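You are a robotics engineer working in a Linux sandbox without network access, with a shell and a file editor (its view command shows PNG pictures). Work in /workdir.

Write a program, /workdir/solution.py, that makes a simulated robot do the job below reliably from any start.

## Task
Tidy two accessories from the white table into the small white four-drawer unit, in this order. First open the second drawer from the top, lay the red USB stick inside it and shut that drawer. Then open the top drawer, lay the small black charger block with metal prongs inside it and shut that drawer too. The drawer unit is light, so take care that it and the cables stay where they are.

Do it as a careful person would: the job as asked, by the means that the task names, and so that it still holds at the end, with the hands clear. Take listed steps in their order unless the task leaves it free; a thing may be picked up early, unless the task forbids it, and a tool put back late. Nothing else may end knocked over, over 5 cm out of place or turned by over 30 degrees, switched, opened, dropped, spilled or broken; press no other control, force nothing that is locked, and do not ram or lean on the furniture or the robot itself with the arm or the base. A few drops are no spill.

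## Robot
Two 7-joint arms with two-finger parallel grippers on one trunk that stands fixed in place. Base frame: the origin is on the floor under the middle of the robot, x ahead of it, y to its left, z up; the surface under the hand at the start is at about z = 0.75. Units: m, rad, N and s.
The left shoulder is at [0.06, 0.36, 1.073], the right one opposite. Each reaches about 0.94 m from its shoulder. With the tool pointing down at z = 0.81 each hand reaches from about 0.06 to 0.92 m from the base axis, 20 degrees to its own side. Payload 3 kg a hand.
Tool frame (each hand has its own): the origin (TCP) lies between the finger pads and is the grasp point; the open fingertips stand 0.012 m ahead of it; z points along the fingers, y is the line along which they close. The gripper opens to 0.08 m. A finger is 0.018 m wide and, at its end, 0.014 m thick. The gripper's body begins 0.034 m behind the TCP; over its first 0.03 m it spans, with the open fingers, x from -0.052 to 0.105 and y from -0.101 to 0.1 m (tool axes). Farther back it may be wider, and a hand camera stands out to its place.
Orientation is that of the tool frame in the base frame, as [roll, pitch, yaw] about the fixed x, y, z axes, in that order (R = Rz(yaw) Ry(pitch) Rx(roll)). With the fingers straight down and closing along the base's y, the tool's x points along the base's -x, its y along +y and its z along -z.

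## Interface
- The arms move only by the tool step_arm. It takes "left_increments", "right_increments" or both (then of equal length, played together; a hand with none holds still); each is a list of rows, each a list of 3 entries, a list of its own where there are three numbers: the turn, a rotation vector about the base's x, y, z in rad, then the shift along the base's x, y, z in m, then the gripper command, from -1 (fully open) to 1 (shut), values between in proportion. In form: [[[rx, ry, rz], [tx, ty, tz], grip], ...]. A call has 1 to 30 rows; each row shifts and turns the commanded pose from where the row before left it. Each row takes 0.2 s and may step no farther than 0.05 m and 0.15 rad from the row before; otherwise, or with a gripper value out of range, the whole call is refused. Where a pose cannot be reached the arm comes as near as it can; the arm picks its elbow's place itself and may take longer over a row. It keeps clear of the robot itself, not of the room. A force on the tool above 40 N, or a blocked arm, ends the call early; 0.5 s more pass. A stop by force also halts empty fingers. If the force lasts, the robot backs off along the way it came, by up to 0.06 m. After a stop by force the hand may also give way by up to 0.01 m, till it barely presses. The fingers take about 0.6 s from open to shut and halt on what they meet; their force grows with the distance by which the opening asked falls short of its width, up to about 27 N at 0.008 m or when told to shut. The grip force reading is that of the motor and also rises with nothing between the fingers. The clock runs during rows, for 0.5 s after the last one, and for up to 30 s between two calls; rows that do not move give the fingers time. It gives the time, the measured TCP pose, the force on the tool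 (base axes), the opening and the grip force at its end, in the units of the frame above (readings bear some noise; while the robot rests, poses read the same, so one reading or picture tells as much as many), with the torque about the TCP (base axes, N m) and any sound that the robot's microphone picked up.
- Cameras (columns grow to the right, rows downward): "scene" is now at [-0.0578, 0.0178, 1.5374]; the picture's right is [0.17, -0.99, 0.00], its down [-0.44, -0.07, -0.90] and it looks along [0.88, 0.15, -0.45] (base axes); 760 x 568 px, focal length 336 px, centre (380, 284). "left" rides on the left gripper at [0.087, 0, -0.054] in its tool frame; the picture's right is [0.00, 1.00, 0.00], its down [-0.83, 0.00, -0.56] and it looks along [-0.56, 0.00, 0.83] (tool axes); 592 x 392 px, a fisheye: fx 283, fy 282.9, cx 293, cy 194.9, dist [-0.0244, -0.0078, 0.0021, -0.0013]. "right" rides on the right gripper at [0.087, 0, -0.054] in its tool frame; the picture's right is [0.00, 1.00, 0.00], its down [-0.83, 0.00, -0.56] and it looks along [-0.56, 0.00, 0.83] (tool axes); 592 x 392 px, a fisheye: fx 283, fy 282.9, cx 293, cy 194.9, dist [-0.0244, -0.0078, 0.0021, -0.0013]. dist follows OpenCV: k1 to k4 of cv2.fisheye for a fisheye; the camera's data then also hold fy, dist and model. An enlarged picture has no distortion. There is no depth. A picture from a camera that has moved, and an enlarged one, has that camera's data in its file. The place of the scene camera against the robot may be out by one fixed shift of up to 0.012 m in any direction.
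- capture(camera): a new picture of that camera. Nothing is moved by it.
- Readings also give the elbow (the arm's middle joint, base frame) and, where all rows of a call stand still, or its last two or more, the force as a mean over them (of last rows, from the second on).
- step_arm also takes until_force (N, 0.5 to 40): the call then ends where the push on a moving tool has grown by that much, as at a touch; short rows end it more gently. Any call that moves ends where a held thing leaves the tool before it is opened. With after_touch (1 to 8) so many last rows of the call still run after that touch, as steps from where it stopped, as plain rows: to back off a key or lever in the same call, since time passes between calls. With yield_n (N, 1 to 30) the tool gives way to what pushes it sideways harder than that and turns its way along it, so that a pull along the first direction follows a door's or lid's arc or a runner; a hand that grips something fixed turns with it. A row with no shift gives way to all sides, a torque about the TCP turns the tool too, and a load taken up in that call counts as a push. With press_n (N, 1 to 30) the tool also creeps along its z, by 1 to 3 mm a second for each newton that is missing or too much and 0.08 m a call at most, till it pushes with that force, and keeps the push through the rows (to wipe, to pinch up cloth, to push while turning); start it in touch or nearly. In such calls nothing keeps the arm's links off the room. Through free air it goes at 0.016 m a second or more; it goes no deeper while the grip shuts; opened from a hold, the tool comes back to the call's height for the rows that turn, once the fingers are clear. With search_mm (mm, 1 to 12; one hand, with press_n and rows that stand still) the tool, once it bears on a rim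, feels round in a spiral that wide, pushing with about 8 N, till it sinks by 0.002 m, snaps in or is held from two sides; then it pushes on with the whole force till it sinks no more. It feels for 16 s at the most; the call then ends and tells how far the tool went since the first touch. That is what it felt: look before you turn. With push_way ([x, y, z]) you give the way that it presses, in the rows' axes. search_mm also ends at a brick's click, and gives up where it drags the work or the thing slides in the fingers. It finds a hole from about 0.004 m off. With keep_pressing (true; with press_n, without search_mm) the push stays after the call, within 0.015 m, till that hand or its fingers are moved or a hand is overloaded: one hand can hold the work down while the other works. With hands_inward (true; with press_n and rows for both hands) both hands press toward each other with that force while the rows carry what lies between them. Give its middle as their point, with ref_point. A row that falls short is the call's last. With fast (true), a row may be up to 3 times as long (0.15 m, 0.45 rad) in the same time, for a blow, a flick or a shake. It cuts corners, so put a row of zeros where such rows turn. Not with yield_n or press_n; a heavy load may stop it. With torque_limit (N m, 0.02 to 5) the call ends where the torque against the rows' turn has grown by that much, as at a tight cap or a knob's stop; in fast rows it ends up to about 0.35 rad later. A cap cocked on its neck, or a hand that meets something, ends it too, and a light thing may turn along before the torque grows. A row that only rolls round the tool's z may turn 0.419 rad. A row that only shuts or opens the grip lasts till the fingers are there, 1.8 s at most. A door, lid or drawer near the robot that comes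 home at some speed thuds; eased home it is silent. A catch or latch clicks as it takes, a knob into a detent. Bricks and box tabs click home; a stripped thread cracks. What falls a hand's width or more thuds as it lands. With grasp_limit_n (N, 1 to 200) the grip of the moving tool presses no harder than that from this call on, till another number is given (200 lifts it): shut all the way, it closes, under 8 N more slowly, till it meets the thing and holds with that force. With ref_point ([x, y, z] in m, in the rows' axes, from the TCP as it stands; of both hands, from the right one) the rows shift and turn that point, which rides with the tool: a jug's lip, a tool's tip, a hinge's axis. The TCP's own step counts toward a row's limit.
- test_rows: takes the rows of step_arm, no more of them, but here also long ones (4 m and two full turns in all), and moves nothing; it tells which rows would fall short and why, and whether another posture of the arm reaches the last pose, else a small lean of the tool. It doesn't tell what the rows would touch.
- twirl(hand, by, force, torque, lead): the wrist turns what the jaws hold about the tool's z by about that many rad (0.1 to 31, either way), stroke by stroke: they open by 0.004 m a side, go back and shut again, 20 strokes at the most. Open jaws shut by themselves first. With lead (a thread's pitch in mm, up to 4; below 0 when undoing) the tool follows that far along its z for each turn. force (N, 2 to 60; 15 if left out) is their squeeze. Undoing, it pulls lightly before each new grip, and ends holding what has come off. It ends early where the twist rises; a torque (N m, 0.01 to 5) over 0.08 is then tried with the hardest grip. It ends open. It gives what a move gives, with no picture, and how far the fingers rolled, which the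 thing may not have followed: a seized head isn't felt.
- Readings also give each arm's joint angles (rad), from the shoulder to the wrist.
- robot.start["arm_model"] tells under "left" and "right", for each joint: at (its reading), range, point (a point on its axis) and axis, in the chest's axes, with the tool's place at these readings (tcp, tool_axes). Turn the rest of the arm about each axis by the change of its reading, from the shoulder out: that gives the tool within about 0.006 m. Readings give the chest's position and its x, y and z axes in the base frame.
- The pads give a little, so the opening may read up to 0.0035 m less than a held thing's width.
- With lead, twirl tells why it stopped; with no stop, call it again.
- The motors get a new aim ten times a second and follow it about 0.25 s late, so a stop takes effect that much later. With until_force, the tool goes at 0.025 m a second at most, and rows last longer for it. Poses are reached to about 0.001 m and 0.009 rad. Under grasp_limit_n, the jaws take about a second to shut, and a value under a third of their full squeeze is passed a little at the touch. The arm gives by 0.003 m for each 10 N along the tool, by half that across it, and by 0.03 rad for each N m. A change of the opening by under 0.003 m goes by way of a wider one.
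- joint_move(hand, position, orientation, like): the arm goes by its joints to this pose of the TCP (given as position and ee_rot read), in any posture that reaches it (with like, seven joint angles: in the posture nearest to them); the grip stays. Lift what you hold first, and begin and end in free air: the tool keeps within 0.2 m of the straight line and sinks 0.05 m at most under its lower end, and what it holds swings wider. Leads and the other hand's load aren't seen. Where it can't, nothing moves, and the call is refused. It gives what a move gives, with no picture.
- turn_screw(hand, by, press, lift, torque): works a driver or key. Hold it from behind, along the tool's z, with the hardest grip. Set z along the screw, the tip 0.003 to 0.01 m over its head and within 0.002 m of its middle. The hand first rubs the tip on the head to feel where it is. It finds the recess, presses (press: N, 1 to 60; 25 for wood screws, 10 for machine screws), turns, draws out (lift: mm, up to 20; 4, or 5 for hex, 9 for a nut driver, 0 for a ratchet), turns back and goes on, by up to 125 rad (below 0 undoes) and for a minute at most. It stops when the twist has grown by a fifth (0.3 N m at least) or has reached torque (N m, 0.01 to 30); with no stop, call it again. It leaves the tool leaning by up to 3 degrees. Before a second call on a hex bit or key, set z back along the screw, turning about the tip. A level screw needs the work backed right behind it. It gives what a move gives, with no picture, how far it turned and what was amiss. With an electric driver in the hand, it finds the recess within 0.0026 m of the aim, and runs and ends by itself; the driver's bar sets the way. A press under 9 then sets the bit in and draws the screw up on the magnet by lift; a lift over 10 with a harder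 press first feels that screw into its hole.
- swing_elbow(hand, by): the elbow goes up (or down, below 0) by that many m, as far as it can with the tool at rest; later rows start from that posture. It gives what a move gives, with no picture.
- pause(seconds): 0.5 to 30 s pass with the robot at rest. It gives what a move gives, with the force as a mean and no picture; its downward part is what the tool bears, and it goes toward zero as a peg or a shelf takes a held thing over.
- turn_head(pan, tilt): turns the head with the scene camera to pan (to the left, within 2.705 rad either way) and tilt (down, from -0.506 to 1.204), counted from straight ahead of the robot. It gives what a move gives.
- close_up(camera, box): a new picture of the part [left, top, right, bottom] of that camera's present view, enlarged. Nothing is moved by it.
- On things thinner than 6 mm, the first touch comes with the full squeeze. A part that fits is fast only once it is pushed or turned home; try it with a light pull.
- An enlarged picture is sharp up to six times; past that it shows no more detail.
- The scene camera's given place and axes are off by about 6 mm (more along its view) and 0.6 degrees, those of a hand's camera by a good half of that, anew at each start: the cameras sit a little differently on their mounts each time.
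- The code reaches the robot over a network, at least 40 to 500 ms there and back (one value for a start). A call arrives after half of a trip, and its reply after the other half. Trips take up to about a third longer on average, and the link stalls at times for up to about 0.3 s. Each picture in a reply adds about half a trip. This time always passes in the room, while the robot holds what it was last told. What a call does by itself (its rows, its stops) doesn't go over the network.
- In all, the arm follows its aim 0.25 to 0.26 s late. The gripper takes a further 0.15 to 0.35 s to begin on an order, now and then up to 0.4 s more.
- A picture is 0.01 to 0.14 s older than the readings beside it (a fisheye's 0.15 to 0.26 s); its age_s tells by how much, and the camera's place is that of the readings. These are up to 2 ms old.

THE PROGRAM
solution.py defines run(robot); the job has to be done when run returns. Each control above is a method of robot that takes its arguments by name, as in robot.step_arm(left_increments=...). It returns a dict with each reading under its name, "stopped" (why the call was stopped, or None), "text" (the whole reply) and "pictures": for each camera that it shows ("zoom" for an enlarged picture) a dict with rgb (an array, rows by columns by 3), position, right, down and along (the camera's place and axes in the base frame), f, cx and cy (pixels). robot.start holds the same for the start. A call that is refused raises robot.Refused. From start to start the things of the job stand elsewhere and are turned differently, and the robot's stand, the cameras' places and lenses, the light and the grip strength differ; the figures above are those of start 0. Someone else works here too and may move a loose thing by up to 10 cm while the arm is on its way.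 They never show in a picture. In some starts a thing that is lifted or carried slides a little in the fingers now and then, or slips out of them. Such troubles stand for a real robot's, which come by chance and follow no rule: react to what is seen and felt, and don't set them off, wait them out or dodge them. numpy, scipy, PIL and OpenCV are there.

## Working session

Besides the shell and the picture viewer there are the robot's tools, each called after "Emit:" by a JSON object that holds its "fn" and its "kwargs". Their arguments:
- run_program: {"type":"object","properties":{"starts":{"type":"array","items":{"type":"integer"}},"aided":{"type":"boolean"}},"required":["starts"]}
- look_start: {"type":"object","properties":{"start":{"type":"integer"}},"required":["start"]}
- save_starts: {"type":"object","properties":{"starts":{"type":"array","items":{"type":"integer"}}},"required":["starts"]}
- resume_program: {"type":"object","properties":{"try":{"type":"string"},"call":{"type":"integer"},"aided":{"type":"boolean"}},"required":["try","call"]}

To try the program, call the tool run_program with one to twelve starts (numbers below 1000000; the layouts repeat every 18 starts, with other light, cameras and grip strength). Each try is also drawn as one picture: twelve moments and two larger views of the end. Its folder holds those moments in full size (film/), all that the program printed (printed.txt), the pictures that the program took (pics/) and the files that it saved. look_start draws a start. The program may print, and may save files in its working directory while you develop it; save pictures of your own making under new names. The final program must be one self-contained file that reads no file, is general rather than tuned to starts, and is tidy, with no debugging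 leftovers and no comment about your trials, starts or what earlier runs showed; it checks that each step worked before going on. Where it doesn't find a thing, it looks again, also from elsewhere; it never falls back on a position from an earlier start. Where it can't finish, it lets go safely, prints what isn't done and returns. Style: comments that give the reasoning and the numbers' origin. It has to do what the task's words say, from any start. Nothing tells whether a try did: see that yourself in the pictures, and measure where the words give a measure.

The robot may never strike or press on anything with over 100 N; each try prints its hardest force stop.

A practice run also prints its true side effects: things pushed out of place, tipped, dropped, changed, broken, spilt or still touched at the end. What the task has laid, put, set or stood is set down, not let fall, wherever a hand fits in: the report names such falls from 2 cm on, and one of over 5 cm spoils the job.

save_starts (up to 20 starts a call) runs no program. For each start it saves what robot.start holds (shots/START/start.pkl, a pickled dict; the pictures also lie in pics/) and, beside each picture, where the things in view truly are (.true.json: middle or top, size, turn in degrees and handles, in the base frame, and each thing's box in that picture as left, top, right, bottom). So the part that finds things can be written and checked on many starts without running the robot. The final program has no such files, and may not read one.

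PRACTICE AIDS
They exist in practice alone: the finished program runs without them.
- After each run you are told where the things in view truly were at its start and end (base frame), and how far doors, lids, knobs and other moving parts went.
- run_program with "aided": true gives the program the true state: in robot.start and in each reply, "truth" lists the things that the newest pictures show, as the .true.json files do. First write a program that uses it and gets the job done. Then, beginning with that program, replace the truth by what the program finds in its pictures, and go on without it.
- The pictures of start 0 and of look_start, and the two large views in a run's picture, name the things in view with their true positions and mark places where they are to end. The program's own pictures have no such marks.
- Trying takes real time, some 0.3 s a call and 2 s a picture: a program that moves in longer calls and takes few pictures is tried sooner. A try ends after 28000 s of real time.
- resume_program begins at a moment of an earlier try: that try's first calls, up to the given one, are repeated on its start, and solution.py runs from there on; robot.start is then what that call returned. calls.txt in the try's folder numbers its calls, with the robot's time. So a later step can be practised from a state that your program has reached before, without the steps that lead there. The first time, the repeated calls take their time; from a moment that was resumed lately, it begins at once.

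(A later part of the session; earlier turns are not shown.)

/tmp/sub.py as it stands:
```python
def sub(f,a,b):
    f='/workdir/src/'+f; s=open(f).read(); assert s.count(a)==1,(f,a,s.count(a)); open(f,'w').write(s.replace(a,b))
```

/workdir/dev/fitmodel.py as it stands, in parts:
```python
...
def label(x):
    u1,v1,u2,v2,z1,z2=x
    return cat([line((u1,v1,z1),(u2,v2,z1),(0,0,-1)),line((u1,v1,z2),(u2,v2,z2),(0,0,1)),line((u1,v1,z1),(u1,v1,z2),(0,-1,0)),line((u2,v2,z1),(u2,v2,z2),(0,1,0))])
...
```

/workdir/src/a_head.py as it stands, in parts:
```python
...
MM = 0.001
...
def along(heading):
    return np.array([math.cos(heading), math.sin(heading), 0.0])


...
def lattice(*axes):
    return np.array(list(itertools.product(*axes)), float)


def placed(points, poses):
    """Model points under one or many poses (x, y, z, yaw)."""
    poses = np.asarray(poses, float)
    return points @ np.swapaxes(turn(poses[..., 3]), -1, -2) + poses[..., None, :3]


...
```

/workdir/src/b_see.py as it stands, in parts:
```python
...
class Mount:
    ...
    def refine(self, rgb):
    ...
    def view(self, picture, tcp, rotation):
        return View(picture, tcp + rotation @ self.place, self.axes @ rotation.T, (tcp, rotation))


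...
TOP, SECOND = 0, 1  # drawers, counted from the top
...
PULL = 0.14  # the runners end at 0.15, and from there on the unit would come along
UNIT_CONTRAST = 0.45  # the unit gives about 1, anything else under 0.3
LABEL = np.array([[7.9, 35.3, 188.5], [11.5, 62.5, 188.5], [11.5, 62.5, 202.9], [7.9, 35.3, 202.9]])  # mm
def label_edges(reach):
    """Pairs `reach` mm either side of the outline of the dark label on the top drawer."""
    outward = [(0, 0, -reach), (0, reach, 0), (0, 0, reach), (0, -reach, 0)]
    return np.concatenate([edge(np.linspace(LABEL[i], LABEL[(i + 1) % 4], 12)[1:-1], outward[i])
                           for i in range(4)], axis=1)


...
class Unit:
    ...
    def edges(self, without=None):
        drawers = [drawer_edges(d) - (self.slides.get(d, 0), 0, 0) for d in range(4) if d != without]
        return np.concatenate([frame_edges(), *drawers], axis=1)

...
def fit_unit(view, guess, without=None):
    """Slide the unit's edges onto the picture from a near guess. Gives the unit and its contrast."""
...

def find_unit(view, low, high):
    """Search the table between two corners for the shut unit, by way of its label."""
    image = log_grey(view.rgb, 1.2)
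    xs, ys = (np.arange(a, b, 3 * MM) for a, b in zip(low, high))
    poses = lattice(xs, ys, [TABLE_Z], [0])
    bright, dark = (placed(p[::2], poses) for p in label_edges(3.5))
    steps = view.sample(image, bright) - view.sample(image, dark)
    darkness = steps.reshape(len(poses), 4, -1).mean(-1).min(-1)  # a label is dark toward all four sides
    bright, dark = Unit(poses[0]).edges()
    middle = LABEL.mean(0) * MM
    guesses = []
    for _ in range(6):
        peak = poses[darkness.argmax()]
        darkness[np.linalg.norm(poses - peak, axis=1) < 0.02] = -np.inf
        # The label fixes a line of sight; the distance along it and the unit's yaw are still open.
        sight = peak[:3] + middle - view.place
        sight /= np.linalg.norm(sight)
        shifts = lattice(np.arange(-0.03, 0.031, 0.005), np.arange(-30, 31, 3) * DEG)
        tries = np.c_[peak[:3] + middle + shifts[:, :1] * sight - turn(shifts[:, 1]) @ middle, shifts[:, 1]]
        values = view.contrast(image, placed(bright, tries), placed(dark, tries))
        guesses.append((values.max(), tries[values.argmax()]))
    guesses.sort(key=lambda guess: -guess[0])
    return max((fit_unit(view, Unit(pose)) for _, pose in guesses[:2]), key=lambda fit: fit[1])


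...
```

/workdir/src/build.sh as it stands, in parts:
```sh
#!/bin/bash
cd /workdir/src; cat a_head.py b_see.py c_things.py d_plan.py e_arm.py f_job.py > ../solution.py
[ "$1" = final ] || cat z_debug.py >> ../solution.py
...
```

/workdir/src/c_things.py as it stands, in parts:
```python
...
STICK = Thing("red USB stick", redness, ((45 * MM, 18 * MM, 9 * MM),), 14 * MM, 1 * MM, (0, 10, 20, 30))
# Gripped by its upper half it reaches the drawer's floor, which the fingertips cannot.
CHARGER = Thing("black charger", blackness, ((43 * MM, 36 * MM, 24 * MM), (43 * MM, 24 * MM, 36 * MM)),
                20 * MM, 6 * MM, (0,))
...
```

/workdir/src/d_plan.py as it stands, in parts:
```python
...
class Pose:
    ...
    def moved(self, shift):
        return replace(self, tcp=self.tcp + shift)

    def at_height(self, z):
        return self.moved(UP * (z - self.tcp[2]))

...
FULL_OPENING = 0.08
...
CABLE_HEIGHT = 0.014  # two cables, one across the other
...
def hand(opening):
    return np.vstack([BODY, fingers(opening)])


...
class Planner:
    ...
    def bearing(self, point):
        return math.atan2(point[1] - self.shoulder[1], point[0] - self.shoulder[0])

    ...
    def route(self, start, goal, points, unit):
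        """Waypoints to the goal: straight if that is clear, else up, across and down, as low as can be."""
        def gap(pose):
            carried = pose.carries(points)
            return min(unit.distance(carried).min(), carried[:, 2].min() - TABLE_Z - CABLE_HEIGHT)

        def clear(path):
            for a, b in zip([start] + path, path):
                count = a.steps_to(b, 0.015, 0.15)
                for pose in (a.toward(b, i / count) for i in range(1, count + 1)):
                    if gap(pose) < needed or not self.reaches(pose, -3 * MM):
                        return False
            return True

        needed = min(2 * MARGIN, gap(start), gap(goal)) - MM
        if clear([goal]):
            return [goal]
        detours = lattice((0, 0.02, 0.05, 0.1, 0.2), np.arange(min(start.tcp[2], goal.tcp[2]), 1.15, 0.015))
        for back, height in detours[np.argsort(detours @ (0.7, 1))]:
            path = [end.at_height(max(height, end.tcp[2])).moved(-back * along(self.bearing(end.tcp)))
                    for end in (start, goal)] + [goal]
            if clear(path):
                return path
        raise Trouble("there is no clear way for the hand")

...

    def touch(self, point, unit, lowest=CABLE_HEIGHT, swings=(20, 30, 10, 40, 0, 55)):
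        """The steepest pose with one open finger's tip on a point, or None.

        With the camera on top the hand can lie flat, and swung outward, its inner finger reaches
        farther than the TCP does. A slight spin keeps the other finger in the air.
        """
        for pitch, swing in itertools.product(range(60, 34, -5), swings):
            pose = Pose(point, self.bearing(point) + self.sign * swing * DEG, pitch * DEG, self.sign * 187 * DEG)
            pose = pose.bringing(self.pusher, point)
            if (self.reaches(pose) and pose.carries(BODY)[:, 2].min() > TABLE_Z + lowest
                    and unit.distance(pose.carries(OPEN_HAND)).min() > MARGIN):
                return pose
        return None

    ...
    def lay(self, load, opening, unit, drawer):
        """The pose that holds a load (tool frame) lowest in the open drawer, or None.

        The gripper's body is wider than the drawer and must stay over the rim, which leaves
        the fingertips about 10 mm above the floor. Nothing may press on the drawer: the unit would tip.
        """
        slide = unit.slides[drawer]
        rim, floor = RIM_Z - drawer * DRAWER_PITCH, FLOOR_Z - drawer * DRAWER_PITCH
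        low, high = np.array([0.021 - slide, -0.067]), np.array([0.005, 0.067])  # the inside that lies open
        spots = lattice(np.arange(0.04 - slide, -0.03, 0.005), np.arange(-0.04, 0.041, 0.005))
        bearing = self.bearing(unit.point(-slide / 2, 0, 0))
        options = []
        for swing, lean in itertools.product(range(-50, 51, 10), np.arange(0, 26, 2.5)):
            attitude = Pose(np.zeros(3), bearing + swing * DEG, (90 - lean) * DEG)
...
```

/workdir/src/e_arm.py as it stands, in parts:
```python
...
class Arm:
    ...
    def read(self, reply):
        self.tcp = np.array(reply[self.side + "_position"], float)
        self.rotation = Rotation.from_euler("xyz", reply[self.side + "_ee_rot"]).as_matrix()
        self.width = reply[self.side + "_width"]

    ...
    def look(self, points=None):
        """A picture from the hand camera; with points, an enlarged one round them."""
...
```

```bash
cd /workdir; cat src/e_arm.py src/f_job.py src/z_debug.py
```

```text
# ----------------------------------------------------------------------------- one arm

# Joint angles that pick the arm's posture. For a level hand the wrist must be bent the other
# way round; in the usual posture the elbow would swing in and the wrist come down on the cables.
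USUAL_POSTURE = [0.2, -0.3, 0.0, 2.2, 0.0, 1.1, 0.2]
LEVEL_POSTURE = [0.47, 0.4, 0.06, 2.1, -2.51, 0.99, 1.2]
TOUCH_FORCE = 3.0  # N; five times the noise of the force reading


class Arm:
    def __init__(self, robot, side):
        self.robot, self.side = robot, side
        self.sign = 1 if side == "left" else -1
        self.plan = Planner(self.sign)
        self.read(robot.start)
        self.pose = Pose(self.tcp, 0.0, 90 * DEG)
        # High and to the side, where the hand hides none of the table from the head.
        self.parking = Pose(np.array([0.42, 0.35 if side == "left" else -0.42, 1.12]), 0.0, 90 * DEG)
        self.opening = FULL_OPENING  # as commanded
        self.level = False
        self.load = np.empty((0, 3))  # what it holds, as points in the tool frame
        self.mount = Mount(robot.start["pictures"][side], self.tcp, self.rotation)

    def read(self, reply):
        self.tcp = np.array(reply[self.side + "_position"], float)
        self.rotation = Rotation.from_euler("xyz", reply[self.side + "_ee_rot"]).as_matrix()
        self.width = reply[self.side + "_width"]

    def play(self, rows, settle=0, **options):
        """Send (turn, shift) rows and some still ones. Gives why the arm stopped early, if it did."""
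        grip = float(1 - 2 * self.opening / FULL_OPENING)
        rows = [[np.asarray(v, float).tolist() for v in row] + [grip] for row in [*rows, *[np.zeros((2, 3))] * settle]]
        for first in range(0, len(rows), 30):
            reply = self.robot.step_arm(**{self.side + "_increments": rows[first:first + 30]}, **options)
            self.read(reply)
            self.pose = replace(self.pose, tcp=self.tcp)
            if reply["stopped"]:
                return reply["stopped"]
        return None

    def rows(self, path, step):
        """Rows along waypoints. They start from the measured pose, which takes out the arm's sag."""
        rows, pose, rotation = [], self.pose, self.rotation
        for goal in path:
            error = Rotation.from_matrix(rotation @ pose.rotation.T)
            count = max(pose.steps_to(goal, step, 0.1), math.ceil(error.magnitude() / 0.04))
            for share in np.arange(1, count + 1) / count:
                after = (error ** (1 - share)).as_matrix() @ pose.toward(goal, share).rotation
                rows.append((Rotation.from_matrix(after @ rotation.T).as_rotvec(), (goal.tcp - pose.tcp) / count))
                rotation = after
            pose = goal
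        return rows

    def move(self, *path, step=0.03, settle=0, **options):
        """Follow waypoints in straight lines. Gives why the arm stopped early, if it did."""
        rows = self.rows(path, step)
        self.pose = path[-1]
        return self.play(rows, settle, **options)

    def must_move(self, *path, **options):
        stopped = self.move(*path, **options)
        if stopped or np.linalg.norm(self.tcp - path[-1].tcp) > 0.015:
            raise Trouble(f"the {self.side} hand did not get to where it was sent ({stopped or 'out of reach'})")

    def shift(self, by, step, **options):
        """A straight move that keeps whatever push the hand has."""
        count = math.ceil(np.linalg.norm(by) / step)
        return self.play([(np.zeros(3), by / count)] * count, **options)

    def feel_down(self, z):
        """Sink slowly to a height. True if the hand met something on the way."""
        return bool(self.move(self.pose.at_height(z), step=1.5 * MM, settle=1, until_force=TOUCH_FORCE))

    def jaws(self, opening, force=None):
        """Set the opening, and wait: the fingers begin up to 0.75 s late and take up to a second."""
        self.opening = opening
        self.play([], settle=6, **({} if force is None else {"grasp_limit_n": force}))

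    def swing(self, pose, posture):
        reply = self.robot.joint_move(hand=self.side, position=pose.tcp.tolist(), like=posture,
                                      orientation=Rotation.from_matrix(pose.rotation).as_euler("xyz").tolist())
        self.read(reply)
        self.pose = replace(pose, tcp=self.tcp)
        if reply["stopped"]:
            raise Trouble(f"the {self.side} arm was stopped while changing posture")

    def route(self, goal, unit):
        points = np.vstack([hand(self.opening), self.load])
        return self.plan.route(self.pose, goal, points, unit)

    def go(self, goal, unit, settle=3):
        """Travel to any pose. The wrist is bent over or spun round only up in free air."""
        if self.level != (goal.pitch == 0) or abs(goal.spin - self.pose.spin) > 100 * DEG:
            self.withdraw(unit)
            if goal.pitch == 0:
                self.must_move(Pose(np.array([0.58, 0.25 * self.sign, 1.1]), 0.0, 70 * DEG))
                self.swing(self.level_standby(unit), LEVEL_POSTURE)
                self.level = True
            elif goal.spin != self.pose.spin:
                self.must_move(replace(self.pose, spin=goal.spin))
        self.must_move(*self.route(goal, unit), settle=settle)

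    def level_standby(self, unit):
        """Before the unit and above it, where the wrist has room to bend over."""
        place = unit.point(-0.22, 0.1 * self.sign, 0.3)
        return Pose(place, unit.pose[3], 0.0, 90 * DEG * self.sign)

    def withdraw(self, unit):
        """Into free air, in the usual posture with the fingers down."""
        free_air = Pose(np.array([0.52, 0.3 * self.sign, 1.1]), 0.0, 90 * DEG)
        if self.level:
            self.must_move(*self.route(self.level_standby(unit), unit))
            self.swing(free_air, USUAL_POSTURE)
            self.level = False
        elif self.pose.tcp[0] > 0.55 or self.pose.tcp[2] < 1.05:
            self.must_move(*self.route(replace(free_air, spin=self.pose.spin), unit))

    def park(self, unit):
        if np.linalg.norm(self.tcp - self.parking.tcp) > 0.02:
            self.withdraw(unit)
            self.must_move(self.parking)

    def look(self, points=None):
        """A picture from the hand camera; with points, an enlarged one round them."""
        view = None
        if points is None:
            picture = self.robot.capture(camera=self.side)["pictures"][self.side]
            if len(self.mount.pictures) < 4 and self.width > FULL_OPENING - MM and not len(self.load):
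                self.mount.refine(picture["rgb"])
        else:
            view = self.mount.view(self.robot.start["pictures"][self.side], self.tcp, self.rotation)
            picture = self.robot.close_up(camera=self.side, box=view.box(points))["pictures"]["zoom"]
        return self.mount.view(picture, self.tcp, self.rotation)


# ----------------------------------------------------------------------------- the job

TABLE_LOW, TABLE_HIGH = np.array([0.35, -0.7]), np.array([1.15, 0.6])  # what is searched: all within reach
SHUT_WITHIN = 2.5 * MM
HANDLE_WIDTHS = (6 * MM, 13 * MM)  # the handle is 10 mm thick, and the pads give a little


class Job:
    def __init__(self, robot):
        self.robot = robot
        self.arms = [Arm(robot, "left"), Arm(robot, "right")]
        self.unit = None
        self.last_seen = {}  # thing -> place
        self.doubted = np.full(3, np.inf)  # where a last look before touching did not bear out the first

    # ------------------------------------------------------------------ looking

    def take(self, place):
        """The arm whose shoulder is nearer to a place; the other one gets out of its way."""
        arm, other = self.arms if place[1] > 0 else self.arms[::-1]
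        other.park(self.unit)
        return arm

    def head_views(self):
        """Enlarged head-camera pictures of the table strip by strip, then with the head turned."""
        for pan in (0.0, -0.4, 0.4):
            self.robot.turn_head(pan=pan, tilt=0.6)
            whole = View(self.robot.capture(camera="scene")["pictures"]["scene"])
            for y in (0.15, -0.35) if pan == 0 else (pan,):
                box = whole.box(lattice((0.55, 1.1), (y - 0.33, y + 0.33), (TABLE_Z, TABLE_Z + 0.15)))
                yield View(self.robot.close_up(camera="scene", box=box)["pictures"]["zoom"])

    def find_unit(self):
        for arm in self.arms:
            arm.mount.refine(self.robot.start["pictures"][arm.side]["rgb"])
            arm.must_move(arm.parking)
        for view in self.head_views():
            self.unit, contrast = find_unit(view, (0.55, -0.45), (1.05, 0.45))
            if contrast > UNIT_CONTRAST and self.measure_unit():
                return
        raise Trouble("the drawer unit was not found")

    def measure_unit(self):
        """Look down on the unit's front with a hand camera: good to 3 mm, where the head is to 30."""
        arm = self.take(self.unit.pose)
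        for back in (0.1, 0.15):
            place = self.unit.point(-back, 0.04 * arm.sign, 0.275)
            arm.go(Pose(place, self.unit.pose[3] - 10 * DEG * arm.sign, 65 * DEG), self.unit)
            unit, contrast = find_unit(arm.look(), self.unit.pose[:2] - 0.12, self.unit.pose[:2] + 0.12)
            if contrast > UNIT_CONTRAST:
                self.unit = unit
                return True
        return False

    def see(self, arm, thing, place):
        """Find the thing near a place with the hand camera, from where the hand is."""
        span = 0.2  # it may have been moved by 0.1, or have bounced
        found = find_things(arm.look(), thing, place[:2] - span, place[:2] + span, TABLE_Z)
        found = [sighting for sighting in found if self.unit.distance(sighting.place) > 0]
        if not found:
            return None
        self.last_seen[thing] = found[0].place
        return found[0]

    def likely_places(self, thing):
        """Where it was last; what the head camera takes for it; then the table part by part."""
        if thing in self.last_seen:
            yield self.last_seen[thing]
        for arm in self.arms:
            arm.park(self.unit)
        found = []
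        for view in self.head_views():
            found += find_things(view, thing, TABLE_LOW, TABLE_HIGH, TABLE_Z)
            found.sort(key=lambda sighting: sighting.contrast)
            if found and found[-1].contrast > 1.7 * THING_CONTRAST:
                yield found.pop().place
                for arm in self.arms:
                    arm.park(self.unit)
        yield from (sighting.place for sighting in found[:-4:-1])
        for x, y in lattice((0.05, -0.15), (-0.45, -0.2, 0.16)):
            yield self.unit.point(x, y, 0)

    def locate(self, thing):
        """Gives the arm for the thing, and its sighting with that arm's camera."""
        for place in self.likely_places(thing):
            place = np.r_[place[:2], TABLE_Z]
            for _ in range(2):  # seen from far to the side, it is looked at again from nearer
                arm = self.take(place)
                lookout = arm.plan.lookout(place, self.unit)
                if lookout is None:
                    break
                arm.opening = FULL_OPENING
                arm.go(lookout, self.unit)
                sighting = self.see(arm, thing, place)
                if sighting is None:
                    break
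                if np.linalg.norm(sighting.place - place) < 0.05:
                    return arm, sighting
                place = sighting.place
        return None, None

    # ------------------------------------------------------------------ drawers

    def at_handle(self, arm, drawer, x):
        """The level pose with the jaws closing upright, x beyond the drawer's handle."""
        place = self.unit.point(x - self.unit.slides.get(drawer, 0), 0, HANDLE_Z - drawer * DRAWER_PITCH)
        return Pose(place, self.unit.pose[3], 0.0, 90 * DEG * arm.sign)

    def inspect(self, arm, drawer):
        """Measure the unit and how far the drawer stands out, from before its handle."""
        arm.opening = FULL_OPENING
        near = 0.05 if self.unit.slides.get(drawer, 0) > 0.1 else 0.09
        for back in (near, near + 0.02):
            arm.go(self.at_handle(arm, drawer, -back), self.unit)
            view = arm.look()
            unit, contrast = fit_unit(view, self.unit, without=drawer)
            slide, front_contrast = fit_slide(view, unit, drawer)
            if min(contrast, front_contrast) > UNIT_CONTRAST:
                self.unit = replace(unit, slides={drawer: slide} if slide > SHUT_WITHIN else {})
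                return
        if self.unit.slides or not self.measure_unit():
            raise Trouble("the drawer unit can no longer be made out")
        self.inspect(arm, drawer)

    def open_drawer(self, drawer):
        """Pinch the handle from above and below. Pinched from the sides, its oval slips out."""
        arm = self.take(self.unit.pose)
        self.inspect(arm, drawer)
        for _ in range(3):
            remaining = PULL - self.unit.slides.get(drawer, 0)
            arm.opening = 0.028  # clears the handle by 9 mm on either side, and the next one too
            arm.must_move(self.at_handle(arm, drawer, -0.035), settle=3)
            # The fingertips stop 5 mm short of the drawer's lip, with 8 mm of the handle between them.
            arm.must_move(self.at_handle(arm, drawer, -0.012), step=6 * MM, settle=2)
            arm.jaws(0, force=6)
            outward = -along(self.unit.pose[3])
            if HANDLE_WIDTHS[0] < arm.width < HANDLE_WIDTHS[1]:
                # It starts gently, so that the light unit is not jerked along.
                start = min(0.015, remaining / 2)
                arm.play([(np.zeros(3), outward * start / 4)] * 4
                         + [(np.zeros(3), outward * (remaining - start) / 12)] * 12, settle=1)
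                self.unit = replace(self.unit, slides={drawer: PULL})
            arm.jaws(0.028)
            arm.shift(0.025 * outward, 0.01)
            self.inspect(arm, drawer)
            if self.unit.slides.get(drawer, 0) > PULL - 0.008:
                return
        raise Trouble("the drawer did not come open")

    def shut_drawer(self, drawer):
        """Ease it home with the shut fingertips on the handle."""
        arm = self.take(self.unit.pose)
        self.inspect(arm, drawer)
        touching = HANDLE_TIP_X - FINGERTIP[2]
        for attempt in range(3):
            arm.jaws(0, force=20)  # before they get there, or they would catch the handle
            arm.must_move(self.at_handle(arm, drawer, touching - 0.012), settle=2)
            # A little past home takes up the error of measurement, and moves the unit by no more.
            home = self.at_handle(arm, drawer, touching + self.unit.slides.get(drawer, 0) + (attempt + 1) * 1.5 * MM)
            inward = along(self.unit.pose[3])
            arm.shift(0.016 * inward, 4 * MM)
            if (home.tcp - arm.tcp) @ inward > 0.02:
                arm.must_move(home.moved(-0.015 * inward), step=0.01, settle=1)
            arm.must_move(home, step=2.5 * MM, settle=2)
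            self.unit = replace(self.unit, slides={})
            arm.shift(-0.025 * inward, 0.01)
            self.inspect(arm, drawer)
            if not self.unit.slides:
                return
        raise Trouble("the drawer did not go home")

    # ------------------------------------------------------------------ loose things

    def confirm(self, arm, sighting):
        """Look again just before touching. Gives the new sighting if the thing still lies there."""
        again = self.see(arm, sighting.thing, sighting.place)
        if again and np.linalg.norm(again.place - sighting.place) < 0.012:
            turned = wrap(2 * (again.pose[3] - sighting.pose[3])) / 2
            if abs(turned) < 12 * DEG and again.shape == sighting.shape:
                return replace(again, pose=np.r_[again.place, sighting.pose[3] + turned])
        # If it was doubted here before and then found in the same place again, the hand only hides it.
        doubted, self.doubted = self.doubted, sighting.place
        return sighting if np.linalg.norm(doubted - sighting.place) < 3 * MM else None

    def slide(self, arm, sighting, start, end):
        """Draw the thing along under one fingertip, whose rubber holds better than the table."""
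        arm.go(start.moved(UP * 0.01 - 0.07 * start.rotation[:, 2]), self.unit)  # nearer, the finger would hide it
        again = self.confirm(arm, sighting)
        if again is None:
            return
        error = again.place - sighting.place
        start, end = start.moved(error), end.moved(error)
        arm.must_move(start.moved(UP * 0.015), start.moved(UP * 6 * MM), step=0.012, settle=2)
        # A touch higher or lower than the thing's top is one on something else.
        if arm.feel_down(start.tcp[2] - 5 * MM) and abs(arm.tcp[2] - start.tcp[2]) < 4.5 * MM:
            end = end.moved(arm.tcp - start.tcp)
            arm.play([], settle=2, press_n=4, push_way=[0, 0, -1])
            arm.move(end, step=max(5 * MM, np.linalg.norm(end.tcp - start.tcp) / 28), press_n=4, push_way=[0, 0, -1])
            self.last_seen[sighting.thing] = np.r_[arm.pose.carries(arm.plan.pusher)[:2], TABLE_Z]
        arm.must_move(arm.pose.moved(UP * 0.03), step=0.01)

    def holds(self, arm, sighting):
        return -5 * MM < arm.width - sighting.shape[1] < 4 * MM  # the pads give by up to 3.5 mm

    def pick(self, arm, sighting, pose, opening):
        """Grip the thing and lift it off the table. True if it is in the hand."""
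        thing = sighting.thing
        hover = pose.moved(UP * (sighting.shape[2] + 0.035))
        arm.go(hover, self.unit)
        again = self.confirm(arm, sighting)
        if again is None:
            return False
        pose = pose.moved(again.place - sighting.place)
        arm.opening = opening
        arm.must_move(pose.moved(UP * (sighting.shape[2] - thing.tip_z + 8 * MM)), step=0.01, settle=3)
        if thing.tip_z < 3 * MM:
            # So close to the table the fingers find it by touch, and then rise just off it.
            lowest = pose.carries(fingers(opening))[:, 2].min() - TABLE_Z
            landed = arm.feel_down(pose.tcp[2] - lowest - 6 * MM) and arm.tcp[2] < pose.tcp[2] + 4 * MM
            arm.shift(UP * 1.5 * MM, 2 * MM)
        else:
            landed = not arm.feel_down(pose.tcp[2])
        if landed:
            arm.jaws(0, force=20)
            if self.holds(arm, sighting):
                held = replace(again, pose=np.r_[pose.tcp[:2], again.place[2], pose.heading])
                held.pose[:2] = again.place[:2]
                arm.load = (held.points() - arm.tcp) @ arm.rotation
            else:
                arm.jaws(opening)
        arm.move(arm.pose.moved(UP * 0.03), step=8 * MM, settle=1)
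        return self.still_holds(arm, sighting)

    def still_holds(self, arm, sighting):
        if len(arm.load) and not self.holds(arm, sighting):
            arm.load = arm.load[:0]
            self.last_seen[sighting.thing] = np.r_[arm.tcp[:2], TABLE_Z]
        return len(arm.load) > 0

    def lay(self, arm, sighting, drawer):
        """Carry what the hand holds into the open drawer and let go of it there."""
        release = sighting.shape[1] + 0.012
        pose = arm.plan.lay(arm.load, release, self.unit, drawer)
        if pose is None:
            raise Trouble("the hand does not reach into the drawer")
        above = pose.moved(UP * DRAWER_CLEARING)
        points = np.vstack([hand(sighting.shape[1]), arm.load])
        path = arm.plan.route(arm.pose, above, points, self.unit)
        while path and self.still_holds(arm, sighting):
            arm.move(path.pop(0), step=0.02, settle=0 if path else 2)
        if not path and self.still_holds(arm, sighting):
            arm.move(pose.moved(UP * 0.02), step=0.01, settle=1)
            arm.feel_down(pose.tcp[2])
            arm.jaws(release)
            arm.load = arm.load[:0]
            arm.must_move(above, step=0.01)

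    def lies_in(self, arm, thing, drawer):
        """Look into the open drawer for the thing, lying on its floor."""
        slide = self.unit.slides[drawer]
        floor = FLOOR_Z - drawer * DRAWER_PITCH
        middle = self.unit.point(-slide / 2, 0, floor)
        arm.opening = FULL_OPENING
        for back, height in ((0.03, 0.11), (0.06, 0.16)):
            heading = arm.plan.bearing(middle)
            arm.go(Pose(middle + UP * height - back * along(heading), heading, 72 * DEG), self.unit)
            for sighting in find_things(arm.look(), thing, middle[:2] - 0.1, middle[:2] + 0.1, middle[2]):
                x, y, _ = self.unit.local(sighting.place)
                if x > 0.02 - slide and abs(y) < 0.066:
                    return True
        return False

    def put_in(self, thing, drawer):
        """Each round looks at where the thing is now and does the next step that this calls for."""
        for _ in range(14):
            arm, sighting = self.locate(thing)
            if sighting is None:
                if not self.unit.slides:
                    raise Trouble(f"the {thing.name} was not found")
                self.shut_drawer(drawer)  # it may lie under the drawer
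                continue
            opened = self.unit.opened(drawer)
            grip = arm.plan.grip(sighting, opened)
            if grip is None:
                way = arm.plan.slide(sighting, self.unit, opened)
                if way:
                    self.slide(arm, sighting, *way)
                elif self.unit.slides:
                    self.shut_drawer(drawer)
                else:
                    raise Trouble(f"the {thing.name} lies where no finger gets at it")
            elif not self.unit.slides:
                self.open_drawer(drawer)
            elif self.pick(arm, sighting, *grip[1:]):
                self.lay(arm, sighting, drawer)
                if self.lies_in(arm, thing, drawer):
                    return
        raise Trouble(f"the {thing.name} could not be picked up and laid in")

    def finish(self):
        """Set down what a hand still holds, and take both hands away."""
        for arm in self.arms:
            arm.park(self.unit)


def run(robot):
    job = Job(robot)
    steps = [("find the drawer unit", job.find_unit),
             ("lay the USB stick in the second drawer", lambda: job.put_in(STICK, SECOND)),
             ("shut the second drawer", lambda: job.shut_drawer(SECOND)),
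             ("lay the charger in the top drawer", lambda: job.put_in(CHARGER, TOP)),
             ("shut the top drawer", lambda: job.shut_drawer(TOP))]
    try:
        while steps:
            steps[0][1]()
            steps.pop(0)
    except (Trouble, robot.Refused) as trouble:
        print(f"Stopped: {trouble}. Not done: {'; '.join(name for name, _ in steps)}.")
    job.finish()
    if not steps:
        print("The USB stick is in the second drawer, the charger in the top one, and both are shut.")


# ======== development shim (not part of the final program)
import time as _time
np.set_printoptions(precision=3, suppress=True, linewidth=220)
_LOG = []
def _say(*a):
    _LOG.append(' '.join(str(x) for x in a))
def _fmt(v):
    if isinstance(v, Pose): return f"P{np.round(v.tcp*1000).astype(int)}{np.round(v.angles/DEG).astype(int)}"
    if isinstance(v, Sighting): return f"S{np.round(v.pose[:2]*1000,1)} {v.pose[3]/DEG:.0f}deg w{v.shape[1]*1000:.0f} c{v.contrast:.2f}"
    if isinstance(v, Unit): return f"U{np.round(v.pose[:3]*1000,1)} {v.pose[3]/DEG:.1f} { {k: round(s*1000,1) for k,s in v.slides.items()} }"
    if isinstance(v, (tuple, list)): return '(' + ','.join(_fmt(x) for x in v) + ')'
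    if isinstance(v, Arm): return v.side
    if isinstance(v, Thing): return v.name.split()[-1]
    if isinstance(v, float): return f"{v:.3f}"
    if isinstance(v, View): return ''
    return str(v)[:60]
def _wrap(owner, name, args=False):
    f = owner[name] if isinstance(owner, dict) else getattr(owner, name)
    def g(*a, **k):
        if args: _say('>', name, _fmt(a[1:]))
        r = f(*a, **k)
        if not args or r is not None: _say('  ', name, '=', _fmt(r))
        return r
    if isinstance(owner, dict): owner[name] = g
    else: setattr(owner, name, g)
for _n in ('open_drawer', 'shut_drawer', 'slide', 'pick', 'lay', 'lies_in', 'locate'): _wrap(Job, _n, True)
for _n in ('see',): _wrap(Job, _n)
for _n in ('lay',): _wrap(Planner, _n)
for _n in ('find_unit', 'fit_slide'): _wrap(globals(), _n)
_insp = Job.inspect
_fu = fit_unit
def fit_unit(view, guess, without=None):
    r = _fu(view, guess, without)
    if without is not None: _say('   fit_unit', _fmt(r))
    return r
class _Spy:
    def __init__(s, r): s.r = r; s.start = r.start; s.Refused = r.Refused; s.n = 0; s.low = 9; s.truth = {}
    def __getattr__(s, name):
        def call(**k):
            s.n += 1
            try: o = getattr(s.r, name)(**k)
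            except s.Refused as e:
                _say(f'   [{s.n}] REFUSED', name, str(e)[:300]); raise
            for t in o.get('truth', []):
                if t['name'] in ('usb stick', 'plug charger', 'mini drawer unit', 'second mini drawer', 'top mini drawer'):
                    v = (t['now'],) if 'now' in t else (t['centre'], t.get('yaw'), t.get('tilt'))
                    x = np.array([t['now']] if 'now' in t else [*t['centre'], (t.get('yaw') or 0) / 1000, (t.get('tilt') or 0) / 1000])
                    if np.abs(s.truth.get(t['name'], 9) - x).max() > 0.0012: s.truth[t['name']] = x; _say('      TRUE', t['name'].split()[0], *v)
            if name in ('step_arm', 'joint_move'):
                h = k.get('hand') or ('left' if 'left_increments' in k else 'right')
                extra = [l[:100] for l in o['text'].split('\n') if l.strip() and not l.startswith(('left_', 'right_', 'clock', 'chest', 'head pan', 'left joints allow', 'right joints allow', 'stops so far'))]
                opts = {a: b for a, b in k.items() if a in ('until_force', 'press_n', 'grasp_limit_n')}
                m = s.start['arm_model'][h]; R = np.eye(3); t = np.zeros(3); P = []; A = []
                for p, a, d in zip(m['point'], m['axis'], np.array(o[h + '_joint angles']) - m['at']):
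                    p = np.array(p); a = np.array(a); P.append(R @ p + t); A.append(R @ a)
                    r = Rotation.from_rotvec(a * d).as_matrix(); t = t + R @ (p - r @ p); R = R @ r
                low = 1.073 + P[5][2] - 0.13 * abs(A[5][2]) - 0.055 * math.sqrt(max(0, 1 - A[5][2] ** 2)); s.low = min(s.low, low)
                want = (1 - k[h + '_increments'][-1][2]) * 0.04 if name == 'step_arm' else o[h + '_width']
                if extra or opts or low < 0.79 or o['stopped'] or abs(want - o[h + '_width']) > 0.002:
                    _say(f"   [{s.n}] {h[0]} {np.round(np.array(o[h+'_position'])*1000,1)} w{o[h+'_width']*1000:.1f} F{o[h+'_ft_force']} {list(opts)} t{o['clock']}", f'LOW {low:.3f}' if low < 0.79 else '', '|'.join(extra))
            return o
        return call
_run = run
def run(robot):
    spy = _Spy(robot); t0 = _time.time()
    try: _run(spy)
    except Exception:
        import traceback; _say(traceback.format_exc()); print(traceback.format_exc()[-600:])
    _say('calls', spy.n, 'low', round(spy.low, 3), 'real', round(_time.time() - t0))
    open('debug.txt', 'w').write('\n'.join(_LOG) + '\n')
```

```bash
cd /workdir; cat runs/011_start12/debug.txt | cut -c1-210; ls runs/011_start12; nproc
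```

```text
      TRUE second 0.0
      TRUE usb [0.891, -0.248, 0.754] -121.0 0
      TRUE top 0.0
      TRUE plug [0.8, 0.22, 0.762] -90.0 0
   find_unit = (U[910.3  88.5 755.1] -0.8 {},1.182)
      TRUE mini [1.001, 0.093, 0.864] -90.0 0
   find_unit = (U[878.1  94.2 751. ] -0.6 {},0.865)
> locate (stick)
   see = S[ 895.8 -242. ] 58deg w18 c0.66
   locate = (right,S[ 895.8 -242. ] 58deg w18 c0.66)
> open_drawer (1)
   fit_unit (U[879.4  93.6 750.3] 0.1 {},1.405)
   fit_slide = (-0.001,1.474)
   [23] l [867.8  93.6 892.4] w9.5 F[0.5, -0.8, -0.5] ['grasp_limit_n'] t61.2  
      TRUE second 0.1386
   [24] l [727.7  93.5 894.8] w9.5 F[-0.8, 1.0, -1.1] [] t65.3  
      TRUE mini [0.999, 0.093, 0.864] -90.0 0
   fit_unit (U[877.3  93.2 749.9] 0.1 {1: 140.0},0.909)
   fit_slide = (0.145,0.890)
> locate (stick)
   see = S[ 894.8 -243.1] 57deg w18 c0.69
   locate = (right,S[ 894.8 -243.1] 57deg w18 c0.69)
> pick (right,S[ 894.8 -243.1] 57deg w18 c0.69,P[ 895 -243  762][47 65  0],0.043)
   see = S[ 895.1 -241.7] 56deg w18 c0.62
   [37] r [ 894.5 -241.3  764.8] w43.0 F[1.0, 0.1, -0.1] ['until_force'] t97.5  stopped in row 11 (right hand): the force on the tool changed by as much as was asked; the commanded
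      TRUE usb [0.89, -0.245, 0.755] -132.0 0
   [39] r [ 894.5 -240.3  766. ] w17.3 F[-1.0, 0.4, -0.9] ['grasp_limit_n'] t102.1  
      TRUE usb [0.89, -0.246, 0.785] -132.0 1
   [40] r [ 894.6 -240.3  796.8] w17.3 F[0.0, -1.1, 0.8] [] t103.8  
   pick = True
> lay (right,S[ 894.8 -243.1] 57deg w18 c0.69,1)
   lay = P[802  78 888][ 1 68  0]
      TRUE usb [0.79, -0.259, 0.784] -133.0 0
   [41] r [ 794.8 -253.7  795.6] w17.3 F[-0.5, -0.8, -1.0] [] t106.1  
      TRUE usb [0.709, 0.025, 0.945] -179.0 2
   [42] r [715.9  25.3 956.5] w17.3 F[0.8, -0.2, -0.3] [] t110.3  
      TRUE usb [0.794, 0.078, 0.947] -179.0 3
   [43] r [800.9  78.4 958.4] w17.3 F[0.5, 1.0, 0.4] [] t112.7  
      TRUE usb [0.794, 0.078, 0.897] -179.0 3
   [44] r [800.6  78.  908.7] w17.3 F[0.3, 0.0, 0.6] [] t114.8  
      TRUE usb [0.794, 0.078, 0.876] -179.0 3
   [45] r [801.3  78.5 887.5] w17.3 F[0.4, 0.3, -0.2] ['until_force'] t118.8  
      TRUE usb [0.795, 0.078, 0.869] -179.0 0
> lies_in (right,stick,1)
   lies_in = True
> shut_drawer (1)
   fit_unit (U[877.6  93.4 749.5] 0.1 {1: 145.5},0.867)
   fit_slide = (0.145,0.983)
   [56] l [682.1  92.3 891.4] w0.0 F[-0.7, 0.1, 0.4] ['grasp_limit_n'] t148.8  
      TRUE second 0.0152
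      TRUE usb [0.918, 0.078, 0.869] -179.0 0
      TRUE second 0.0013
      TRUE usb [0.932, 0.078, 0.869] -179.0 0
   fit_unit (U[877.6  93.6 750.2] 0.1 {},1.343)
   fit_slide = (0.000,1.298)
> locate (charger)
   see = S[801.1 229.9] 90deg w36 c0.61
   locate = (left,S[801.1 229.9] 90deg w36 c0.61)
> open_drawer (0)
   fit_unit (U[877.5  93.7 750.2] -0.2 {},1.246)
   fit_slide = (0.000,2.319)
   [84] l [843.   95.4 944.1] w55.7 F[-0.3, -0.4, -1.0] [] t204.1  
   [86] l [864.6  92.7 943.5] w9.5 F[0.1, 0.9, 3.0] ['grasp_limit_n'] t211.0  
      TRUE usb [0.93, 0.078, 0.869] -179.0 0
      TRUE top 0.1395
   [87] l [723.8  93.5 943.5] w9.4 F[-0.1, 0.2, 3.2] [] t215.1  
   fit_unit (U[876.6  93.9 749.3] -0.4 {0: 140.0},0.757)
   fit_slide = (0.144,1.596)
> locate (charger)
   see = S[800.6 229.1] 91deg w36 c0.60
   locate = (left,S[800.6 229.1] 91deg w36 c0.60)
> pick (left,S[800.6 229.1] 91deg w36 c0.60,P[801 229 768][-89  85   0],0.056)
   see = S[800.5 230.3] 90deg w36 c0.53
   [98] l [799.9 230.6 792.7] w66.0 F[0.6, 0.1, 0.1] [] t240.6  
   [99] l [800.6 230.5 768.3] w57.0 F[-0.1, -0.3, -0.9] ['until_force'] t245.0  
   [100] l [800.6 230.6 768.3] w35.7 F[-0.6, -0.3, 0.4] ['grasp_limit_n'] t248.3  
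   [101] l [799.9 230.9 798.3] w11.3 F[0.8, -0.9, 0.6] [] t250.6  stopped in row 5 (left hand): the held thing left the tool; the commanded pose is now the measured o
   pick = False
> locate (charger)
   see = S[801.9 229.2] 92deg w36 c0.61
   locate = (left,S[801.9 229.2] 92deg w36 c0.61)
> pick (left,S[801.9 229.2] 92deg w36 c0.61,P[802 229 768][-88  85   0],0.056)
   see = S[801.5 230.9] 92deg w36 c0.53
   [107] l [801.7 230.5 767.8] w55.9 F[0.5, 0.9, 0.1] ['until_force'] t266.9  
      TRUE plug [0.802, 0.221, 0.762] -90.0 0
   [108] l [801.7 230.5 768.1] w36.1 F[0.7, 0.5, -0.3] ['grasp_limit_n'] t270.3  
      TRUE plug [0.802, 0.221, 0.793] -90.0 0
   [109] l [802.  230.7 799.2] w36.1 F[-0.1, 0.2, -0.5] [] t272.1  
   pick = True
> lay (left,S[801.9 229.2] 92deg w36 c0.61,0)
   lay = P[813  89 936][-20  85   0]
      TRUE plug [0.605, 0.255, 0.793] -90.0 0
   [110] l [605.4 264.3 799. ] w36.1 F[0.9, 0.5, -1.0] [] t275.3  
      TRUE plug [0.634, 0.155, 1.001] -22.0 0
   [111] l [ 625.3  158.4 1006.8] w36.1 F[0.0, 0.8, -0.9] [] t278.4  
      TRUE plug [0.822, 0.083, 1.0] -21.0 0
   [112] l [ 812.8   86.8 1006.3] w36.1 F[-0.2, 1.0, -1.3] [] t281.8  
      TRUE plug [0.821, 0.087, 0.951] -22.0 0
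   [113] l [811.5  91.2 957.4] w36.1 F[-0.8, -0.4, -0.7] [] t283.8  
      TRUE plug [0.822, 0.087, 0.93] -22.0 0
   [114] l [812.9  90.4 935.7] w36.0 F[-0.7, 0.3, -0.6] ['until_force'] t287.5  
> lies_in (left,charger,0)
   lies_in = True
> shut_drawer (0)
   fit_unit (U[874.4  94.1 750.4] -0.2 {0: 143.5},0.717)
   fit_slide = (0.139,2.377)
   [124] l [682.7  95.8 942.2] w0.0 F[0.2, 0.1, 0.4] ['grasp_limit_n'] t315.4  
      TRUE top 0.0172
      TRUE plug [0.943, 0.087, 0.929] -22.0 0
      TRUE top 0.0029
      TRUE plug [0.958, 0.087, 0.929] -22.0 0
   fit_unit (U[876.3  93.9 750.2] -0.1 {},1.198)
   fit_slide = (0.003,2.344)
   [132] l [785.5  94.8 943.9] w0.0 F[0.4, -0.6, -0.1] ['grasp_limit_n'] t334.3  
      TRUE top -0.0
      TRUE plug [0.961, 0.087, 0.929] -22.0 0
   [135] l [859.2  93.8 943.5] w0.0 F[-0.5, 0.5, -0.6] [] t338.9  heard: thud
   fit_unit (U[876.8  93.7 750.2] -0.2 {},1.251)
   fit_slide = (0.000,2.320)
calls 141 low 0.835 real 481
calls.txt
debug.txt
film
film.png
pics
printed.txt
solution.py
2
```

```bash
cd /workdir/src; cat /tmp/sub.py; python3 - <<'EOF'
exec(open('/tmp/sub.py').read())
# ---- planner
sub('d_plan.py', '''        """Waypoints to the goal: straight if that is clear, else up, across and down, as low as can be."""''',
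'''        """Waypoints to the goal: straight if that is clear, else the shortest way round above or before."""''')
sub('d_plan.py', '''        if clear([goal]):
            return [goal]
        detours = lattice((0, 0.02, 0.05, 0.1, 0.2), np.arange(min(start.tcp[2], goal.tcp[2]), 1.15, 0.015))
        for back, height in detours[np.argsort(detours @ (0.7, 1))]:
            path = [end.at_height(max(height, end.tcp[2])).moved(-back * along(self.bearing(end.tcp)))
                    for end in (start, goal)] + [goal]
            if clear(path):
                return path
''', '''        heights = np.arange(min(start.tcp[2], goal.tcp[2]), 1.15, 0.015)
        detours = [[end.at_height(max(height, end.tcp[2])).moved(-back * along(self.bearing(end.tcp)))
                    for end in (start, goal)] + [goal]
                   for back, height in lattice((0, 0.02, 0.05, 0.1, 0.2), heights)]
        for path in [[goal], *sorted(detours, key=length)]:
            if clear(path):
                return path
''')
sub('d_plan.py', '''        def clear(path):
''', '''        def length(path):
            return sum(np.linalg.norm(b.tcp - a.tcp) for a, b in zip([start] + path, path))

        def clear(path):
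''')
sub('d_plan.py', 'def touch(self, point, unit, lowest=CABLE_HEIGHT, swings=(20, 30, 10, 40, 0, 55)):', 'def touch(self, point, unit, lowest):')
sub('d_plan.py', 'itertools.product(range(60, 34, -5), swings)', 'itertools.product(range(60, 34, -5), (20, 30, 10, 40, 0, 55))')
sub('d_plan.py', '''        """The steepest pose with one open finger's tip on a point, or None.
''', '''        """The steepest pose with one open finger's tip on a point and the body `lowest` over the table.
''')
sub('d_plan.py', '''        The gripper's body is wider than the drawer and must stay over the rim, which leaves
        the fingertips about 10 mm above the floor. Nothing may press on the drawer: the unit would tip.
''', '''        The gripper's body is wider than the drawer and must stay over the rim, which leaves the
        fingertips a few millimetres above the floor. Nothing may press on the drawer: the unit would tip.
''')
sub('c_things.py', "# Gripped by its upper half it reaches the drawer's floor, which the fingertips cannot.\n",
    "# Standing 6 mm out of the fingers, the block reaches a drawer's floor while the hand clears the rim.\n")
# ---- unit search with a drawer open
sub('b_see.py', '''def find_unit(view, low, high):
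    """Search the table between two corners for the shut unit, by way of its label."""''',
'''def find_unit(view, low, high, slides):
    """Search the table between two corners for the unit, by way of its label."""''')
sub('b_see.py', '''    bright, dark = (placed(p[::2], poses) for p in label_edges(3.5))''',
'''    pulled = (slides.get(TOP, 0), 0, 0)
    bright, dark = (placed(p[::2] - pulled, poses) for p in label_edges(3.5))''')
sub('b_see.py', '''    bright, dark = Unit(poses[0]).edges()
    middle = LABEL.mean(0) * MM''', '''    bright, dark = Unit(poses[0], slides).edges()
    middle = LABEL.mean(0) * MM - pulled''')
sub('b_see.py', 'fit_unit(view, Unit(pose)) for', 'fit_unit(view, Unit(pose, slides)) for')
sub('b_see.py', "UNIT_CONTRAST = 0.45  # the unit gives about 1, anything else under 0.3",
    "UNIT_CONTRAST = 0.4  # a mean step of 3 % in brightness along its edges; stray lines give less")
# ---- arm
sub('e_arm.py', '''        points = np.vstack([hand(self.opening), self.load])
''', '''        points = np.vstack([hand(self.width if len(self.load) else self.opening), self.load])
''')
s = open('e_arm.py').read()
i = s.index('    def look(self, points=None):')
s = s[:i] + '''    def look(self):
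        """A picture from the hand camera. The first few with open jaws also tell where the camera sits."""
        picture = self.robot.capture(camera=self.side)["pictures"][self.side]
        if len(self.mount.pictures) < 4 and self.width > FULL_OPENING - MM:
            self.mount.refine(picture["rgb"])
        return self.mount.view(picture, self.tcp, self.rotation)

'''
open('e_arm.py', 'w').write(s)
sub('e_arm.py', '''        self.load = np.empty((0, 3))  # what it holds, as points in the tool frame
''', '''        self.load = NO_LOAD  # what it holds, as points in the tool frame
        self.gripped_at = None
''')
sub('e_arm.py', '''TOUCH_FORCE = 3.0  # N; five times the noise of the force reading
''', '''TOUCH_FORCE = 3.0  # N; five times the noise of the force reading
NO_LOAD = np.empty((0, 3))
''')
EOF
grep -n "DRAWER_CLEARING\|FINGERTIP" *.py
```

```text
def sub(f,a,b):
    f='/workdir/src/'+f; s=open(f).read(); assert s.count(a)==1,(f,a,s.count(a)); open(f,'w').write(s.replace(a,b))
d_plan.py:57:DRAWER_CLEARING = 0.07  # the lift that takes fingers and load from a drawer's floor well over its rim
d_plan.py:73:FINGERTIP = np.array([0, 0, 0.012])
d_plan.py:146:            pose = pose.moved(UP * (thing.tip_z + sighting.place[2] - pose.carries(FINGERTIP)[2]))
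d_plan.py:234:            if (self.reaches(pose, 2 * MM) and self.reaches(pose.moved(UP * DRAWER_CLEARING))
f_job.py:155:        touching = HANDLE_TIP_X - FINGERTIP[2]
f_job.py:247:        above = pose.moved(UP * DRAWER_CLEARING)
```

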